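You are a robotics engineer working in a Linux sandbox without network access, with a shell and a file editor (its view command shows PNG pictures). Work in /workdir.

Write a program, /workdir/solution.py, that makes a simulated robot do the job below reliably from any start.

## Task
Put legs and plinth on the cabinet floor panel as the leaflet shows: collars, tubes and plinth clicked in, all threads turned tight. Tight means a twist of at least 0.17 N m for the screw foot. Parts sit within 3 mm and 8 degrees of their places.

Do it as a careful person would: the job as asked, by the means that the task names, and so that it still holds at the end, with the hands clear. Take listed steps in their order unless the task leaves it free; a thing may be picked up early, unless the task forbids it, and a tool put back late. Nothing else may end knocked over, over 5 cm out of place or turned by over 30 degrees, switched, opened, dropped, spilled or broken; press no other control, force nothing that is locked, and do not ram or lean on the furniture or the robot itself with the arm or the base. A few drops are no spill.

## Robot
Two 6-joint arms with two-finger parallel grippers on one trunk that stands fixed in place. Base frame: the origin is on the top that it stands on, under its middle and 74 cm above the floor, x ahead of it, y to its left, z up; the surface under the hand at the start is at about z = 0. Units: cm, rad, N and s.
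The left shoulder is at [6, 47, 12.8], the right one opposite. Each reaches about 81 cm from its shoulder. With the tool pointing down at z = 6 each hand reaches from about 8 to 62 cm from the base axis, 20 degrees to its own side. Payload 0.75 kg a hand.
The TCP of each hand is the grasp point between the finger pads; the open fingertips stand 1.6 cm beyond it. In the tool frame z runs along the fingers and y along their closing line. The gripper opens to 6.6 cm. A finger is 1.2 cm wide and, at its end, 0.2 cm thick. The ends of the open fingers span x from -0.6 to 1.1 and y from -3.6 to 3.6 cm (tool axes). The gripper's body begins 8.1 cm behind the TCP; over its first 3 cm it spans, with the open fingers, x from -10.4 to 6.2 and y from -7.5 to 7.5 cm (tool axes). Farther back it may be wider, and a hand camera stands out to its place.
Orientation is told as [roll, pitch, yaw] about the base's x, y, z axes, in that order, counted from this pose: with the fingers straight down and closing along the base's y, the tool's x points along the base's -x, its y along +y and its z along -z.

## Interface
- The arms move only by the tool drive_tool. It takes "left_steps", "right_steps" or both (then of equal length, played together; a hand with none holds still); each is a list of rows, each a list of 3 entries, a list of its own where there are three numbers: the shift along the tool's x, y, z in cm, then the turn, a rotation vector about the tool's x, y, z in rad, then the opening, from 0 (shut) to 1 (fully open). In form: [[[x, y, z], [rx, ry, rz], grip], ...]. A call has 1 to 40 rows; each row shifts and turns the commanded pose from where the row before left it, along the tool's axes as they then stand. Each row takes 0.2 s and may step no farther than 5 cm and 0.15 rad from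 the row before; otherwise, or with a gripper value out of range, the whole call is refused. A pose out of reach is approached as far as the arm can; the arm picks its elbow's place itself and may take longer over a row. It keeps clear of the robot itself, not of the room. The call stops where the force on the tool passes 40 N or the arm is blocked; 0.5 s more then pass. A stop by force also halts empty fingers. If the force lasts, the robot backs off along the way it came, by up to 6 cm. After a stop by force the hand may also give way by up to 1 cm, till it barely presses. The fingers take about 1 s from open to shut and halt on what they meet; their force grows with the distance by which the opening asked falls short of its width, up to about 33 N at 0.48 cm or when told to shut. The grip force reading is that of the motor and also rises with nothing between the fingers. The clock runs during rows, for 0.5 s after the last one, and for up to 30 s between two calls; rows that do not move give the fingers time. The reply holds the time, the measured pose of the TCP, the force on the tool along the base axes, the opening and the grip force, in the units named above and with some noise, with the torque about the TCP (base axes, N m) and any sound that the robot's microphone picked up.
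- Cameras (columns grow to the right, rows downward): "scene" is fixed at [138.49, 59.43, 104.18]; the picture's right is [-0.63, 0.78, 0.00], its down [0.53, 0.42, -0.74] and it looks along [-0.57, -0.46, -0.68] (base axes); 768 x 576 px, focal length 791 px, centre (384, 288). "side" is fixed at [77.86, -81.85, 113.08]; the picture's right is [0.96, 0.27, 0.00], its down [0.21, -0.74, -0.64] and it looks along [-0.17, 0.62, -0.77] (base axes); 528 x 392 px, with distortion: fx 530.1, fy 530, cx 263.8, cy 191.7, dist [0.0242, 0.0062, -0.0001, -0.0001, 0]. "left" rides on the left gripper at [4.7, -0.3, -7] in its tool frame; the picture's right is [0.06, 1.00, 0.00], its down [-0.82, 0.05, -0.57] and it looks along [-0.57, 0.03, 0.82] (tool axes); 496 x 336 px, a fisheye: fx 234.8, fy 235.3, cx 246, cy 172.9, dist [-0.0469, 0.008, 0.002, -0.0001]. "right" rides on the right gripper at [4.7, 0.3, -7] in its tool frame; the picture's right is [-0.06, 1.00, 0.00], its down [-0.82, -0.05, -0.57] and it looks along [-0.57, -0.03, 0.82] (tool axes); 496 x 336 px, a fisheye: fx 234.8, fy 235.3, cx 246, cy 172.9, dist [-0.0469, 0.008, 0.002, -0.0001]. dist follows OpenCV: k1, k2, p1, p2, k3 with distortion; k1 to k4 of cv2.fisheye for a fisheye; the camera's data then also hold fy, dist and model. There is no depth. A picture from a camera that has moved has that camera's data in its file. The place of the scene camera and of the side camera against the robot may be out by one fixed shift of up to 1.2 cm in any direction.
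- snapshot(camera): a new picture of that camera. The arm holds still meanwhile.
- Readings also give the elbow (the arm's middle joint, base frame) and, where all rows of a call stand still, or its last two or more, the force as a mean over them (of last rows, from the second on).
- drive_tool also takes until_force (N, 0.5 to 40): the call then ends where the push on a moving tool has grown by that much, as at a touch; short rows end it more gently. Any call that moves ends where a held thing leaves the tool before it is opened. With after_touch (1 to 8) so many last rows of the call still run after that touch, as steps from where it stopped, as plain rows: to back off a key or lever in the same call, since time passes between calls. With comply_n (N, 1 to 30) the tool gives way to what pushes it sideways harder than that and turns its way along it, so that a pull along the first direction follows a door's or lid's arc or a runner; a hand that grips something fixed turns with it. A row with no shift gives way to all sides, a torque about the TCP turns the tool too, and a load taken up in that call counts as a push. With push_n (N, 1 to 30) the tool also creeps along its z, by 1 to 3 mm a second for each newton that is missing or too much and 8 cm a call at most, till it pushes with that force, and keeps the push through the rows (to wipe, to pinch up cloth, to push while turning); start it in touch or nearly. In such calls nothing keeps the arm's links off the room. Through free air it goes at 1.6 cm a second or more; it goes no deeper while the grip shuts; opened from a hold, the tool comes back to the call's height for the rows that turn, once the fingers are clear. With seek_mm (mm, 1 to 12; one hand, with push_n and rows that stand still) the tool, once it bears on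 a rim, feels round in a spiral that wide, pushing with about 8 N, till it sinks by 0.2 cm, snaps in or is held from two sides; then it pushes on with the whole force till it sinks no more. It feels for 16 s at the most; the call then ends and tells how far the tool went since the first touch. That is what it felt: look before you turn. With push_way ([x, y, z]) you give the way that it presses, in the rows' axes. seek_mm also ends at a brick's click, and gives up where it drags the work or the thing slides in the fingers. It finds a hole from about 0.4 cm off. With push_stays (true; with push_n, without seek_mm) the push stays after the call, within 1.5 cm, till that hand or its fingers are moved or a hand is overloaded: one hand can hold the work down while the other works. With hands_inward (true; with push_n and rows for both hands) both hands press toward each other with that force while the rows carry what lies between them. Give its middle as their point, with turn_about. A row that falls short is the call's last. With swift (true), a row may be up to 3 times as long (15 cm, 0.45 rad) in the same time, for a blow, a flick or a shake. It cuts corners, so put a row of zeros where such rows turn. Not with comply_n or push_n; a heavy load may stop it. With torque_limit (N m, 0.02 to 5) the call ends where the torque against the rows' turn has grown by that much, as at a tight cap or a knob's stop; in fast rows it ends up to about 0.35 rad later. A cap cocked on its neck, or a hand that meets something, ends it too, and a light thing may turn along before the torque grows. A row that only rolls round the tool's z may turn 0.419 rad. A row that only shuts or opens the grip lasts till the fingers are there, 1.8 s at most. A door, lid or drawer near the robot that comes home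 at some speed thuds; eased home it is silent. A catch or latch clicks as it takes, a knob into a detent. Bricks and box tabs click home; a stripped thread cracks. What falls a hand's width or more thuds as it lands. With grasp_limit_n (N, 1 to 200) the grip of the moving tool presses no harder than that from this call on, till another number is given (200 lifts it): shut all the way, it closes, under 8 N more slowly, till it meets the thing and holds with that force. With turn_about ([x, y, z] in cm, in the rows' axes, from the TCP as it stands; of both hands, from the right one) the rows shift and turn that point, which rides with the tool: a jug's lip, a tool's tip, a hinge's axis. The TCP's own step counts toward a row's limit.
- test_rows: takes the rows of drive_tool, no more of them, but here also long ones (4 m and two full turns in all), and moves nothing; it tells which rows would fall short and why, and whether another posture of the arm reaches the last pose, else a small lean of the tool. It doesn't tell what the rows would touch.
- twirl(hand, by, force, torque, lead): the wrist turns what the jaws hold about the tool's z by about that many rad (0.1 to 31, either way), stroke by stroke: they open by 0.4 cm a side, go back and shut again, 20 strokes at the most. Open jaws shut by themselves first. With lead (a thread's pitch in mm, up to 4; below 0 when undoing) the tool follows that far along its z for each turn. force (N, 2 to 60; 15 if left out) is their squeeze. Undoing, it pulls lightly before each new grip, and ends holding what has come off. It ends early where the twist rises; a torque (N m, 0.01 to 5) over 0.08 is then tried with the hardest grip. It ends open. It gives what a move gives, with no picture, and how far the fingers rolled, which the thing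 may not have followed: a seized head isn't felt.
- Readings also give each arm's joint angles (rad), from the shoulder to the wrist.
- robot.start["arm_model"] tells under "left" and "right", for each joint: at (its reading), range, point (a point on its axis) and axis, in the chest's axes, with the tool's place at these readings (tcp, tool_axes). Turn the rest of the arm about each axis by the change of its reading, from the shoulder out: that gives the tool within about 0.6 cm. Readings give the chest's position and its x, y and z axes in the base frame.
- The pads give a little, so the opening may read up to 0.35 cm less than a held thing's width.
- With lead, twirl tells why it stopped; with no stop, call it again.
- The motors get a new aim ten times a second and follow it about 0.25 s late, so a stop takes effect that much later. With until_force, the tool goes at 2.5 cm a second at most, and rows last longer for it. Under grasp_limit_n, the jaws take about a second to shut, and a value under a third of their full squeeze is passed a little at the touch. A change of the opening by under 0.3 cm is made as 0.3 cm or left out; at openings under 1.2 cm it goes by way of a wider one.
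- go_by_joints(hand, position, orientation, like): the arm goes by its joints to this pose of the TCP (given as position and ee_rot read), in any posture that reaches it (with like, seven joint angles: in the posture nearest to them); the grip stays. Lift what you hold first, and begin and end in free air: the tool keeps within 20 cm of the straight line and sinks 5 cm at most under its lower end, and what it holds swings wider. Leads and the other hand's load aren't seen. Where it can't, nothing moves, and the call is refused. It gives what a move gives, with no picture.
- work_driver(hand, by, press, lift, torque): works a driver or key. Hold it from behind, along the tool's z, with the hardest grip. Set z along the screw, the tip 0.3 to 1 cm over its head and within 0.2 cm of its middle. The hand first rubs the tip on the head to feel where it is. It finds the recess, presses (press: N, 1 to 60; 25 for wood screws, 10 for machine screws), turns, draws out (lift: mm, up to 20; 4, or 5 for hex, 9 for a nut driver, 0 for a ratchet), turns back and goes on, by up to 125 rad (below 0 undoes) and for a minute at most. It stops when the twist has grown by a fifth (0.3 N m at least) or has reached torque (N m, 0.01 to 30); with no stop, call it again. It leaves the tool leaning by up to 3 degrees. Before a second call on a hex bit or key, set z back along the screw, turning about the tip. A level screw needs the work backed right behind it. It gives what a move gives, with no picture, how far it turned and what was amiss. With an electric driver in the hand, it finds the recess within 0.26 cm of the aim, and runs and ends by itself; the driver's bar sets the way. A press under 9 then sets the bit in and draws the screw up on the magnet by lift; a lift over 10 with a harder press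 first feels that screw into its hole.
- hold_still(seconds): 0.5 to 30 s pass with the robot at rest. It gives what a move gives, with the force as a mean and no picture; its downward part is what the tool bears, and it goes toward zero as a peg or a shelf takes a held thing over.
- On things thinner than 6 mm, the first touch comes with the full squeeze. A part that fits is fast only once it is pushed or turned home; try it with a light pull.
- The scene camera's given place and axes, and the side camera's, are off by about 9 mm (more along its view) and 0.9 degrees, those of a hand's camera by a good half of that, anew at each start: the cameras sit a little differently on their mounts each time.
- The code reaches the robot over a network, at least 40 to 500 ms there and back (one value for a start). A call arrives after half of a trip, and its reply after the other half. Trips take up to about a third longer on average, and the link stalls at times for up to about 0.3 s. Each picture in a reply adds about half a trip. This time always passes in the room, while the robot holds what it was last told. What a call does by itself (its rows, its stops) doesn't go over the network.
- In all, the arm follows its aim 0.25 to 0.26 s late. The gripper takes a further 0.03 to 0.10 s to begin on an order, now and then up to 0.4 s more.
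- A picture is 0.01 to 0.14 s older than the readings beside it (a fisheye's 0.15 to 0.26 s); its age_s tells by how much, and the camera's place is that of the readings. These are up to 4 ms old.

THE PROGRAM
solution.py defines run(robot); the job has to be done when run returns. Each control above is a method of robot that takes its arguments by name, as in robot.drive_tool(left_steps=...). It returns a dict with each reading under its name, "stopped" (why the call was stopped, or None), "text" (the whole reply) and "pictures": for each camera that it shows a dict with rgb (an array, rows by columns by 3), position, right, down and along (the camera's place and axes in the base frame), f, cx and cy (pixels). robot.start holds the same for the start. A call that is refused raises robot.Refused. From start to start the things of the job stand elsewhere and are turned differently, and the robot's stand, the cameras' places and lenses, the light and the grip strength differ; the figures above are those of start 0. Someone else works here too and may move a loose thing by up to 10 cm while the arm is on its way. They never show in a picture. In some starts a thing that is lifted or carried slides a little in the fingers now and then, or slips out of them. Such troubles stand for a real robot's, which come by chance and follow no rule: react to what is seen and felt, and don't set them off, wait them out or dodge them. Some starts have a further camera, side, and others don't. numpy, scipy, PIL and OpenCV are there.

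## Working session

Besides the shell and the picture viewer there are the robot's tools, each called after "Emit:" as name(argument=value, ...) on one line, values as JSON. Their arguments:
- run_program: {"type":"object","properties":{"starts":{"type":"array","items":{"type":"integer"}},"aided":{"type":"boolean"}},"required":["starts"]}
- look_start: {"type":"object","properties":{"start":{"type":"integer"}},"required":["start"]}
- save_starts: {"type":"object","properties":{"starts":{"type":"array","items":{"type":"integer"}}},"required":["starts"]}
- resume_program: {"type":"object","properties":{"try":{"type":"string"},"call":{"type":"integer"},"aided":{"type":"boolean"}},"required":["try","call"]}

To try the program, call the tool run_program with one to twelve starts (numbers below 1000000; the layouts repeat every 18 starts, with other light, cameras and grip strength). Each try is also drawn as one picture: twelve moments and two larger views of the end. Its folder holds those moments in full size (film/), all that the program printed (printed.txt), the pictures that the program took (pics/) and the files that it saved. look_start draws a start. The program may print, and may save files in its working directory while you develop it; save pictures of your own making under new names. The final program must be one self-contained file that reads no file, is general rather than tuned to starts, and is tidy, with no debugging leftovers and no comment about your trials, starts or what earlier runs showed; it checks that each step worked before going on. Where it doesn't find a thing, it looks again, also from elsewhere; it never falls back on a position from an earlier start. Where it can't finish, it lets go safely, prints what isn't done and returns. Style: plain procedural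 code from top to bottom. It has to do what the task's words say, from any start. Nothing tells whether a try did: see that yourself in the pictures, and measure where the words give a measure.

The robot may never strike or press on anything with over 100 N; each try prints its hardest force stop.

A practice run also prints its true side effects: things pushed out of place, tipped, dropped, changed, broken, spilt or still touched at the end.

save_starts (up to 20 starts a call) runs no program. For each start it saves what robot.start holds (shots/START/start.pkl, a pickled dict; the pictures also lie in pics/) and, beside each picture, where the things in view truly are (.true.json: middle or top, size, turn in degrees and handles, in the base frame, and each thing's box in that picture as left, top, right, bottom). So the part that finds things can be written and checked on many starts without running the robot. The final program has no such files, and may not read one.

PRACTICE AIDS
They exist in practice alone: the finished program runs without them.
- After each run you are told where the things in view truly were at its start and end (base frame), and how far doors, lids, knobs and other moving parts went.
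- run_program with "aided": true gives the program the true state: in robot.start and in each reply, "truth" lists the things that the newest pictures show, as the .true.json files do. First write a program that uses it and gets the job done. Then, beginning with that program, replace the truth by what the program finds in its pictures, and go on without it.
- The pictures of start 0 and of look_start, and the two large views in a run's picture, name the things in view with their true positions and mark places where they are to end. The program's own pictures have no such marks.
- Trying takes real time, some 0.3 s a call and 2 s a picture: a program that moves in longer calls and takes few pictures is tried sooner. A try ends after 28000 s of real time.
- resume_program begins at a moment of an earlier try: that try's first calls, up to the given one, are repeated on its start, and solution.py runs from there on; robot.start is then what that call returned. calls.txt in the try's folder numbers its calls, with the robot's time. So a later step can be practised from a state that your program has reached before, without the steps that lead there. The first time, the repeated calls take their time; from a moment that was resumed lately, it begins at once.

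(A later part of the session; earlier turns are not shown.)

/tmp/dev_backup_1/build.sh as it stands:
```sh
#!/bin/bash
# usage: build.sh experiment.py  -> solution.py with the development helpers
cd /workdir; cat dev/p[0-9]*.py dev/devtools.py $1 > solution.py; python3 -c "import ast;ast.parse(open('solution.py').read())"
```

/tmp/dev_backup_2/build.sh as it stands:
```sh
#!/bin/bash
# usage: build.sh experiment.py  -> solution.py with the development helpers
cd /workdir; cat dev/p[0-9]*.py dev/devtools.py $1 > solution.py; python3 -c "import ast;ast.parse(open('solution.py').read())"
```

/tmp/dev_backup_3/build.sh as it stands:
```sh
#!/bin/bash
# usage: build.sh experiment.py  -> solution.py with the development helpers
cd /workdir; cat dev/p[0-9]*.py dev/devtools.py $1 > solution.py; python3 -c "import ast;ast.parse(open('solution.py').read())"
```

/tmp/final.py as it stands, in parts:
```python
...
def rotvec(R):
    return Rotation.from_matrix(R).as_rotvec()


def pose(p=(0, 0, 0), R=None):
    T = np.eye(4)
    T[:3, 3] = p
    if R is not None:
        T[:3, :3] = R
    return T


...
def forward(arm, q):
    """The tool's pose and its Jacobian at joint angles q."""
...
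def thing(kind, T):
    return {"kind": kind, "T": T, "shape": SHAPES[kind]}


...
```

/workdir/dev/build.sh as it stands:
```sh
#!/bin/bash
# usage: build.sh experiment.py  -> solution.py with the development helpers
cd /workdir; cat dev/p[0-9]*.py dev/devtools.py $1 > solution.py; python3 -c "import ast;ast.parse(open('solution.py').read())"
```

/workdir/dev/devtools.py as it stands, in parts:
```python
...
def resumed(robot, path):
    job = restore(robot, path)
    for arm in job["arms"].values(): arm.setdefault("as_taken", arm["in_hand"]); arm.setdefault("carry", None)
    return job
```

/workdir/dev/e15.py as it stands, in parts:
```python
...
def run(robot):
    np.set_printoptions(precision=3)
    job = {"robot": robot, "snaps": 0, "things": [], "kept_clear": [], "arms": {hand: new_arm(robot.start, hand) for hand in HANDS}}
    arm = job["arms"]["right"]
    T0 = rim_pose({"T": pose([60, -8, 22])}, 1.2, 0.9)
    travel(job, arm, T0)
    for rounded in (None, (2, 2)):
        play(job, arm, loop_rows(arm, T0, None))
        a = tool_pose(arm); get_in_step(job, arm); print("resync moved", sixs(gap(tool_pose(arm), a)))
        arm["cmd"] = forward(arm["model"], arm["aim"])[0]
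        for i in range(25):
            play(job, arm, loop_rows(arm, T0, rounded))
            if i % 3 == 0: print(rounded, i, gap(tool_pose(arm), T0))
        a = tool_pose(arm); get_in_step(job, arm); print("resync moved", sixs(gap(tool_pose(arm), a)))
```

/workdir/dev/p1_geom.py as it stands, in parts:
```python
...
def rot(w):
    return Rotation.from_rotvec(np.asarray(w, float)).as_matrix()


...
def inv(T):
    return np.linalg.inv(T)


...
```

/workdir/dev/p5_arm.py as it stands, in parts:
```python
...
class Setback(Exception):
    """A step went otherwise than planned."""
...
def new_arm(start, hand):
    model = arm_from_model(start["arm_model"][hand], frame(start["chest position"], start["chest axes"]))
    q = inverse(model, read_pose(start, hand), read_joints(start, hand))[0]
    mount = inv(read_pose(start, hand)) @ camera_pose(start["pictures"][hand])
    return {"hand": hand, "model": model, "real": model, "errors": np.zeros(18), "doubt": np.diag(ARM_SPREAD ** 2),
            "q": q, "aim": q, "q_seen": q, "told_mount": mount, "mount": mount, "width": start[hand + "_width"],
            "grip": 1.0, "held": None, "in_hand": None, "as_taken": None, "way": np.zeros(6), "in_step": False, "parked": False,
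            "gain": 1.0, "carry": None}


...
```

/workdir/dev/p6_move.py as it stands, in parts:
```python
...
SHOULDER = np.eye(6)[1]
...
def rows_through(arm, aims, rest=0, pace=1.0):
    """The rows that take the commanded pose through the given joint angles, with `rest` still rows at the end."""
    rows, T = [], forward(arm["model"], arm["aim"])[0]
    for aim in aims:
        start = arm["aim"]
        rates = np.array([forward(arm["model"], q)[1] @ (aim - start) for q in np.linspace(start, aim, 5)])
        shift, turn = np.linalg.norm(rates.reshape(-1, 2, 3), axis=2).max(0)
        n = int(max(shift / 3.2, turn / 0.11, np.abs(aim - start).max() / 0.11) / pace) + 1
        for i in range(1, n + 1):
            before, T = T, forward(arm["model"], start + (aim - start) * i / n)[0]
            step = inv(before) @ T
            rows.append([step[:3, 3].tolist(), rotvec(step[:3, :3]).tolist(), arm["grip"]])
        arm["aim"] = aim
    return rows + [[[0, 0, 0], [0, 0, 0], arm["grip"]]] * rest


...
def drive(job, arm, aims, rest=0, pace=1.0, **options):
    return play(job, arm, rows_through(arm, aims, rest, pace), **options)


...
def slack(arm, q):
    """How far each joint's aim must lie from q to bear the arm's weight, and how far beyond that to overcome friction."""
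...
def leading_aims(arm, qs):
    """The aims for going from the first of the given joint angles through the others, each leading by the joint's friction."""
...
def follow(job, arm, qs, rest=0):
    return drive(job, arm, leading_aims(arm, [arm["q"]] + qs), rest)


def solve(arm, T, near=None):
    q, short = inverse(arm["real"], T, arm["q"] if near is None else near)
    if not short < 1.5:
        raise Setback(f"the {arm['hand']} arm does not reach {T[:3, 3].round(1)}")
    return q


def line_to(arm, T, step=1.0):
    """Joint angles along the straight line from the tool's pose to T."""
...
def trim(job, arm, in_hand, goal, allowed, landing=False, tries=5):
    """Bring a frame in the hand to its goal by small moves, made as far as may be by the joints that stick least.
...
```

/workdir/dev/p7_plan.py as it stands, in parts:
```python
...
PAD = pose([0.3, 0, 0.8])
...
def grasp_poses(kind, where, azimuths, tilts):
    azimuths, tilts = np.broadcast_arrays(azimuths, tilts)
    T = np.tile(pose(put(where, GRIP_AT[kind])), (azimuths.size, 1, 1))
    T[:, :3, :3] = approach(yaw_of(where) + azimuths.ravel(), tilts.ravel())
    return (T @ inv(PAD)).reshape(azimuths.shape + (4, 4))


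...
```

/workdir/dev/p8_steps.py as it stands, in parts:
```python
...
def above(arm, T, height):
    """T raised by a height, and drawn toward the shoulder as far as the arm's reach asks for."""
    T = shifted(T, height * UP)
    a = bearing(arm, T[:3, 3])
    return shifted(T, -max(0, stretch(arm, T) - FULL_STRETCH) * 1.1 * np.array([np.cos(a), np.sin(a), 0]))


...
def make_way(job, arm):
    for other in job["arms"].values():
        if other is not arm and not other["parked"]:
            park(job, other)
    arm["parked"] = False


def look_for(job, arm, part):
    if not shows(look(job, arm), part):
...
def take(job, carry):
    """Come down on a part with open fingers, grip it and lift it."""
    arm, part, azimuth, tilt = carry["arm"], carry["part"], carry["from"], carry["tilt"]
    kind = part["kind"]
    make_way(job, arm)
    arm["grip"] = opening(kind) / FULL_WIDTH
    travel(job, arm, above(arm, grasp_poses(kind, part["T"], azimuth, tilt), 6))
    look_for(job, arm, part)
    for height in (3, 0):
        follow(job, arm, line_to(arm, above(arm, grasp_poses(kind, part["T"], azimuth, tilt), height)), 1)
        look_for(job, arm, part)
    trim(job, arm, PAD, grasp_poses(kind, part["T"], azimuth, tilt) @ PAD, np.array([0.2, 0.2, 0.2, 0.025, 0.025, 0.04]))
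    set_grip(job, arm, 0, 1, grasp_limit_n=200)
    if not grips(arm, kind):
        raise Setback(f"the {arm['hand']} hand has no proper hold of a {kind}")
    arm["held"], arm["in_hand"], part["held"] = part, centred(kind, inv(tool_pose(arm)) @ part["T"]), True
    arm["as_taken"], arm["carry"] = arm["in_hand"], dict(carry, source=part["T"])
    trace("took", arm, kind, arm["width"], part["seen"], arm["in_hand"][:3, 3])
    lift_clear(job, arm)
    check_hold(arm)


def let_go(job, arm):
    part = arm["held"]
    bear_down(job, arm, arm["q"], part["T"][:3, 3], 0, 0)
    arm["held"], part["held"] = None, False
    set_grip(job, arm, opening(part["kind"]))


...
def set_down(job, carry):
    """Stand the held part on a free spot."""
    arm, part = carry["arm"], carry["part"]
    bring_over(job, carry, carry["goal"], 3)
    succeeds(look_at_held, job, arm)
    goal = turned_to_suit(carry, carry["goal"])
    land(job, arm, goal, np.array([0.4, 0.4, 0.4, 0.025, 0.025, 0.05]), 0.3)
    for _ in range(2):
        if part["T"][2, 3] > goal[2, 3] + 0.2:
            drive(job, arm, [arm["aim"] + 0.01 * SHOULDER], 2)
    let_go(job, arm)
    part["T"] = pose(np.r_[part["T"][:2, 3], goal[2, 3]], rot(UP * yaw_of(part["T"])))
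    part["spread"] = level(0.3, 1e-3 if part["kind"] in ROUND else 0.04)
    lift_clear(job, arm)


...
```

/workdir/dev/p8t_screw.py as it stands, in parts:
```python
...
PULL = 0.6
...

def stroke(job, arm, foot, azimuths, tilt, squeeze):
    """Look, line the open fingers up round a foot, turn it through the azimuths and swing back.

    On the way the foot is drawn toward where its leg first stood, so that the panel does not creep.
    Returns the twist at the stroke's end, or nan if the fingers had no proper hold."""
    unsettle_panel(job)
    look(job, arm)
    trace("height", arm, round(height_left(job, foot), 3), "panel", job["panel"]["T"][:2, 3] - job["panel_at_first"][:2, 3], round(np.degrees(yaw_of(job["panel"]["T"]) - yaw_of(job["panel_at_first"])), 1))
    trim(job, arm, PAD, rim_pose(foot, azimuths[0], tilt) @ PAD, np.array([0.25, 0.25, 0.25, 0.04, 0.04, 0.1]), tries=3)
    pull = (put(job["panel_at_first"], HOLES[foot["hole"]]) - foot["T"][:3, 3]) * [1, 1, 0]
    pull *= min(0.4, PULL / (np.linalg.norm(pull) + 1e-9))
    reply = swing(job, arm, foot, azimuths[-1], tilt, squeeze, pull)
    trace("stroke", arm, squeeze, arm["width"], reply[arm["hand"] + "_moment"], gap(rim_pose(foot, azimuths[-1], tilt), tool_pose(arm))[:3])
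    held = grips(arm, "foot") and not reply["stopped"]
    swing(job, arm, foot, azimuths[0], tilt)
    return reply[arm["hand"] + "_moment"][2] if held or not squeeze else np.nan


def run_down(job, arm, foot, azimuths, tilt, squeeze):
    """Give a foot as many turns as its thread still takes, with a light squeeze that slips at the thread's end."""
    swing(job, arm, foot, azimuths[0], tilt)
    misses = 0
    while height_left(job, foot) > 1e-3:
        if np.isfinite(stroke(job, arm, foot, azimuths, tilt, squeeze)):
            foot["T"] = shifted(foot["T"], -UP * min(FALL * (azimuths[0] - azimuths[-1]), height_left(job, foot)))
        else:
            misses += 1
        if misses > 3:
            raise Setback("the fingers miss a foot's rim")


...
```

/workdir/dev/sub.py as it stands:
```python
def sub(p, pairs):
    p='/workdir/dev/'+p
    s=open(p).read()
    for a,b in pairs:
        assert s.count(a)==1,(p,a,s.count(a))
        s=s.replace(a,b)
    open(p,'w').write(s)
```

Emit:
run_program(starts=[1015], aided=true)

```text
start 1015: the program ran to its end; ended at 334 s after 58 calls; force stops 0; side effects: none; picture: runs/029_start1015/film.png
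truly, at the start (base frame, cm): plinth clip middle [63.5, 31.7, 1.7], turned 90.0 degrees; plinth clip middle [63.5, 40.7, 1.7], turned 90.0 degrees; leg collar middle [66.7, -20.5, 2.6], turned 90.0 degrees; leg tube middle [66.7, -29.5, 5.0], turned 90.0 degrees; screw foot middle [52.5, 31.7, 3.0], turned 90.0 degrees; leg collar middle [58.9, -29.5, 2.6], turned 90.0 degrees; leg tube middle [58.9, -20.5, 5.0], turned 90.0 degrees; screw foot middle [43.8, 31.7, 3.0], turned 90.0 degrees; leg collar middle [51.1, -20.5, 2.6], turned 90.0 degrees; leg tube middle [51.1, -29.5, 5.0], turned 90.0 degrees; screw foot middle [52.5, 40.7, 3.0], turned 90.0 degrees; leg collar middle [43.3, -29.5, 2.6], turned 90.0 degrees; leg tube middle [43.3, -20.5, 5.0], turned 90.0 degrees; screw foot middle [43.8, 40.7, 3.0], turned 90.0 degrees; plinth middle [42.9, 5.5, 5.5], turned 90.0 degrees; leg leaflet middle [20.1, 9.1, 13.3], turned 94.0 degrees
truly, at the end (base frame, cm): plinth clip middle [63.5, 31.7, 1.7], turned 90.0 degrees; plinth clip middle [63.5, 40.7, 1.7], turned 90.0 degrees; leg collar middle [66.7, -20.5, 2.6], turned 90.0 degrees; leg tube middle [66.7, -29.5, 5.0], turned 90.0 degrees; screw foot middle [52.5, 31.7, 3.0], turned 90.0 degrees; leg collar middle [58.9, -29.5, 2.6], turned 90.0 degrees; leg tube middle [58.9, -20.5, 5.0], turned 90.0 degrees; screw foot middle [43.8, 31.7, 3.0], turned 90.0 degrees; leg collar middle [51.1, -20.5, 2.6], turned 90.0 degrees; leg tube middle [51.1, -29.5, 5.0], turned 90.0 degrees; screw foot middle [52.5, 40.7, 3.0], turned 90.0 degrees; leg collar middle [43.3, -29.5, 2.6], turned 90.0 degrees; leg tube middle [43.3, -20.5, 5.0], turned 90.0 degrees; screw foot middle [43.8, 40.7, 3.0], turned 90.0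 degrees; plinth middle [42.9, 5.5, 5.5], turned 90.0 degrees; leg leaflet middle [20.1, 9.1, 13.3], turned 94.0 degrees
```

```bash
cd /workdir; cat runs/029*/log.txt | cut -c1-200
```

```text
resync moved [-0.   -0.    0.01] [ 0. -0. -0.]
None 0 [-0.318 -0.122  1.37   0.008 -0.02  -0.002]
None 3 [-0.319 -0.082  1.43   0.008 -0.017 -0.007]
None 6 [-0.388 -0.162  1.45   0.009 -0.022 -0.   ]
None 9 [-0.358 -0.202  1.5    0.009 -0.021 -0.002]
None 12 [-0.389 -0.292  1.62   0.007 -0.018 -0.001]
None 15 [-0.459 -0.262  1.58   0.003 -0.018 -0.004]
None 18 [-0.449 -0.222  1.61   0.005 -0.024 -0.003]
None 21 [-0.439 -0.282  1.76   0.004 -0.021  0.001]
None 24 [-0.449 -0.392  1.819  0.005 -0.024 -0.001]
resync moved [ 0.111  0.04  -0.3  ] [-0.1  0.1 -0. ]
resync moved [0.01 0.   0.02] [-0. -0. -0.]
(2, 2) 0 [-0.318 -0.052  1.39   0.001 -0.022 -0.003]
(2, 2) 3 [-0.408 -0.102  1.31   0.002 -0.018 -0.   ]
(2, 2) 6 [-0.338 -0.082  1.35   0.004 -0.022  0.001]
(2, 2) 9 [-0.339 -0.092  1.429  0.009 -0.017 -0.006]
(2, 2) 12 [-0.379 -0.122  1.31   0.002 -0.021 -0.001]
(2, 2) 15 [-0.378 -0.122  1.41   0.008 -0.014 -0.   ]
(2, 2) 18 [-0.399 -0.092  1.41   0.009 -0.017 -0.004]
(2, 2) 21 [-0.379 -0.052  1.449  0.008 -0.016 -0.002]
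(2, 2) 24 [-0.369 -0.122  1.359  0.01  -0.018 -0.004]
resync moved [0.001 0.    0.03 ] [ 0.1 -0.1 -0.1]
```

```bash
cd /workdir && sed -i 's/for rounded in (None, (2, 2)):/for rounded in ((2, 3), (3, 3)):/' dev/e15.py && dev/build.sh dev/e15.py
```

```text
(no output)
```

Emit:
run_program(starts=[1015], aided=true)

```text
start 1015: the program ran to its end; ended at 243 s after 58 calls; force stops 0; side effects: none; picture: runs/030_start1015/film.png
truly, at the start (base frame, cm): plinth clip middle [63.5, 31.7, 1.7], turned 90.0 degrees; plinth clip middle [63.5, 40.7, 1.7], turned 90.0 degrees; leg collar middle [66.7, -20.5, 2.6], turned 90.0 degrees; leg tube middle [66.7, -29.5, 5.0], turned 90.0 degrees; screw foot middle [52.5, 31.7, 3.0], turned 90.0 degrees; leg collar middle [58.9, -29.5, 2.6], turned 90.0 degrees; leg tube middle [58.9, -20.5, 5.0], turned 90.0 degrees; screw foot middle [43.8, 31.7, 3.0], turned 90.0 degrees; leg collar middle [51.1, -20.5, 2.6], turned 90.0 degrees; leg tube middle [51.1, -29.5, 5.0], turned 90.0 degrees; screw foot middle [52.5, 40.7, 3.0], turned 90.0 degrees; leg collar middle [43.3, -29.5, 2.6], turned 90.0 degrees; leg tube middle [43.3, -20.5, 5.0], turned 90.0 degrees; screw foot middle [43.8, 40.7, 3.0], turned 90.0 degrees; plinth middle [42.9, 5.5, 5.5], turned 90.0 degrees; leg leaflet middle [20.1, 9.1, 13.3], turned 94.0 degrees
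truly, at the end (base frame, cm): plinth clip middle [63.5, 31.7, 1.7], turned 90.0 degrees; plinth clip middle [63.5, 40.7, 1.7], turned 90.0 degrees; leg collar middle [66.7, -20.5, 2.6], turned 90.0 degrees; leg tube middle [66.7, -29.5, 5.0], turned 90.0 degrees; screw foot middle [52.5, 31.7, 3.0], turned 90.0 degrees; leg collar middle [58.9, -29.5, 2.6], turned 90.0 degrees; leg tube middle [58.9, -20.5, 5.0], turned 90.0 degrees; screw foot middle [43.8, 31.7, 3.0], turned 90.0 degrees; leg collar middle [51.1, -20.5, 2.6], turned 90.0 degrees; leg tube middle [51.1, -29.5, 5.0], turned 90.0 degrees; screw foot middle [52.5, 40.7, 3.0], turned 90.0 degrees; leg collar middle [43.3, -29.5, 2.6], turned 90.0 degrees; leg tube middle [43.3, -20.5, 5.0], turned 90.0 degrees; screw foot middle [43.8, 40.7, 3.0], turned 90.0 degrees; plinth middle [42.9, 5.5, 5.5], turned 90.0 degrees; leg leaflet middle [20.1, 9.1, 13.3], turned 94.0 degrees
```

```bash
cd /workdir; cat runs/030*/log.txt | cut -c1-200
```

```text
resync moved [ 0.04  0.02 -0.17] [-0.   0.1  0. ]
(2, 3) 0 [-0.299 -0.142  1.369  0.004 -0.02  -0.005]
(2, 3) 3 [-0.358 -0.102  1.32   0.002 -0.021 -0.002]
(2, 3) 6 [-0.418 -0.062  1.45   0.003 -0.02  -0.   ]
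(2, 3) 9 [-0.359 -0.132  1.35   0.004 -0.02  -0.004]
(2, 3) 12 [-0.358 -0.102  1.39   0.003 -0.018 -0.002]
(2, 3) 15 [-0.349 -0.132  1.369  0.004 -0.02  -0.004]
(2, 3) 18 [-0.378 -0.072  1.39   0.002 -0.019 -0.002]
(2, 3) 21 [-0.368 -0.072  1.39   0.003 -0.018 -0.005]
(2, 3) 24 [-0.419 -0.122  1.41   0.001 -0.018 -0.002]
resync moved [ 0.08  0.02 -0.05] [ 0.1 -0.   0.1]
resync moved [-0.02 -0.03 -0.02] [-0.1  0.1  0.1]
(3, 3) 0 [-0.348 -0.132  1.42   0.004 -0.02  -0.004]
(3, 3) 3 [-0.378 -0.132  1.34   0.002 -0.019 -0.007]
(3, 3) 6 [-0.309 -0.042  1.359  0.004 -0.02  -0.   ]
(3, 3) 9 [-0.368 -0.082  1.41   0.002 -0.018 -0.002]
(3, 3) 12 [-0.438 -0.052  1.34   0.002 -0.019 -0.   ]
(3, 3) 15 [-0.419 -0.092  1.389  0.    -0.019 -0.002]
(3, 3) 18 [-0.498  0.038  1.35   0.008 -0.016 -0.004]
(3, 3) 21 [-0.369  0.068  1.449  0.004 -0.02  -0.004]
(3, 3) 24 [-0.408  0.058  1.38   0.006 -0.021 -0.007]
resync moved [ 0.08 -0.15 -0.03] [-0.1  0.1  0.5]
```

```bash
cd /workdir/dev && python3 - <<'E'
from sub import sub
sub('p6_move.py',[('''    """The rows that take the commanded pose through the given joint angles, with `rest` still rows at the end."""
    rows, T = [], forward(arm["model"], arm["aim"])[0]
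''','''    """The rows that take the commanded pose through the given joint angles, with `rest` still rows at the end.

    Each row is rounded as the robot takes it and makes up for the rounding before, so that no error gathers."""
    rows, T = [], forward(arm["model"], arm["aim"])[0] @ arm["rounding"]
'''),
('''            before, T = T, forward(arm["model"], start + (aim - start) * i / n)[0]
            step = inv(before) @ T
            rows.append([step[:3, 3].tolist(), rotvec(step[:3, :3]).tolist(), arm["grip"]])
        arm["aim"] = aim
''','''            step = inv(T) @ forward(arm["model"], start + (aim - start) * i / n)[0]
            rows.append([step[:3, 3].round(2).tolist(), rotvec(step[:3, :3]).round(3).tolist(), arm["grip"]])
            T = T @ pose(rows[-1][0], rot(rows[-1][1]))
        arm["aim"], arm["rounding"] = aim, inv(forward(arm["model"], aim)[0]) @ T
'''),
('''def solve(arm, T, near=None):''','''def follow_on(job, arm, qs, rest=0):
    """Like follow, but keeping what the joints, all but the shoulder, have lately needed beyond their usual lead."""
    weight, friction = slack(arm, arm["q"])
    beyond = (arm["aim"] - arm["q"] - weight - arm["way"] * friction) * (1 - SHOULDER)
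    return drive(job, arm, [aim + beyond for aim in leading_aims(arm, [arm["q"]] + qs)], rest)


def solve(arm, T, near=None):''')])
sub('p5_arm.py',[('''"gain": 1.0, "carry": None}''','''"gain": 1.0, "carry": None, "rounding": np.eye(4)}''')])
sub('p8_steps.py',[('''    arm["parked"] = False


def look_for''','''    arm["parked"], arm["in_step"] = False, False


def look_for'''),
('''    for height in (3, 0):
        follow(job, arm, line_to(arm, above(arm, grasp_poses(kind, part["T"], azimuth, tilt), height)), 1)
        look_for(job, arm, part)
    trim(''','''    follow(job, arm, line_to(arm, above(arm, grasp_poses(kind, part["T"], azimuth, tilt), 3)), 1)
    look_for(job, arm, part)
    trim(job, arm, PAD, above(arm, grasp_poses(kind, part["T"], azimuth, tilt), 3) @ PAD, np.array([0.3, 0.3, 1, 0.05, 0.05, 0.05]), tries=3)
    follow_on(job, arm, line_to(arm, grasp_poses(kind, part["T"], azimuth, tilt)), 1)
    look_for(job, arm, part)
    trim('''),
('''            drive(job, arm, [arm["aim"] + 0.01 * SHOULDER], 2)
    let_go(job, arm)
''','''            drive(job, arm, [arm["aim"] + 0.01 * SHOULDER], 2)
    if part["T"][2, 3] > goal[2, 3] + 1:
        job["kept_clear"].append(thing("tube", goal))
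        raise Setback(f"something lies where a {part['kind']} was to stand")
    let_go(job, arm)
''')])
sub('p8t_screw.py',[('''def stroke(job, arm, foot, azimuths, tilt, squeeze):''','''def stroke(job, arm, foot, azimuths, tilt, squeeze, most_pull=0):'''),
('''    On the way the foot is drawn toward where its leg first stood, so that the panel does not creep.''','''    On the way the foot is drawn by up to `most_pull` toward where its leg first stood, so that the panel does not creep.'''),
('''min(0.4, PULL / (''','''min(0.4, most_pull / ('''),
('''        if np.isfinite(stroke(job, arm, foot, azimuths, tilt, squeeze)):''','''        if np.isfinite(stroke(job, arm, foot, azimuths, tilt, squeeze, PULL)):''')])
sub('devtools.py',[('''arm.setdefault("carry", None)''','''arm.setdefault("carry", None); arm.setdefault("rounding", np.eye(4))''')])
E
grep -n "kept_clear" p*.py | cut -c1-170
```

```text
p6_move.py:187:    return np.min([distance(job["kept_clear"], arm["real"]["points"][1] + r * along) for r in (24, 30)], 0)
p6_move.py:204:    return [t for t in job["things"] if not t.get("held") and not any(t is b for b in but)] + job["kept_clear"]
p8_steps.py:127:        job["kept_clear"].append(thing("tube", goal))
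p9_job.py:37:            job["kept_clear"] = [{"kind": "leaflet", "T": job["board"]["T"], "shape": LEAFLET_ROOM}]
p9_job.py:131:    job = {"robot": robot, "snaps": 0, "things": [], "kept_clear": [], "arms": {hand: new_arm(robot.start, hand) for hand in HANDS}}
```

```bash
cd /workdir && head -7 dev/e11.py > dev/e16.py && cat dev/e16.py && dev/build.sh dev/e16.py
```

```text
_clear = get_clear
def get_clear(job):
    truth_moved(job); _clear(job)
def truth_moved(job):
    r = job["robot"].snapshot(camera="scene")
    LOG["n"] += 1; cv2.imwrite(f"ov/{LOG['n']:03d}_setback.jpg", r["pictures"]["scene"]["rgb"][..., ::-1])
    print("   TRUTH", "; ".join(f"{t['name'].split()[-1]} {t['centre']} y{t['yaw']:.0f}" + (f" TILT {t['tilt']}" if t["tilt"] else "") for t in r.get("truth", [])))
```

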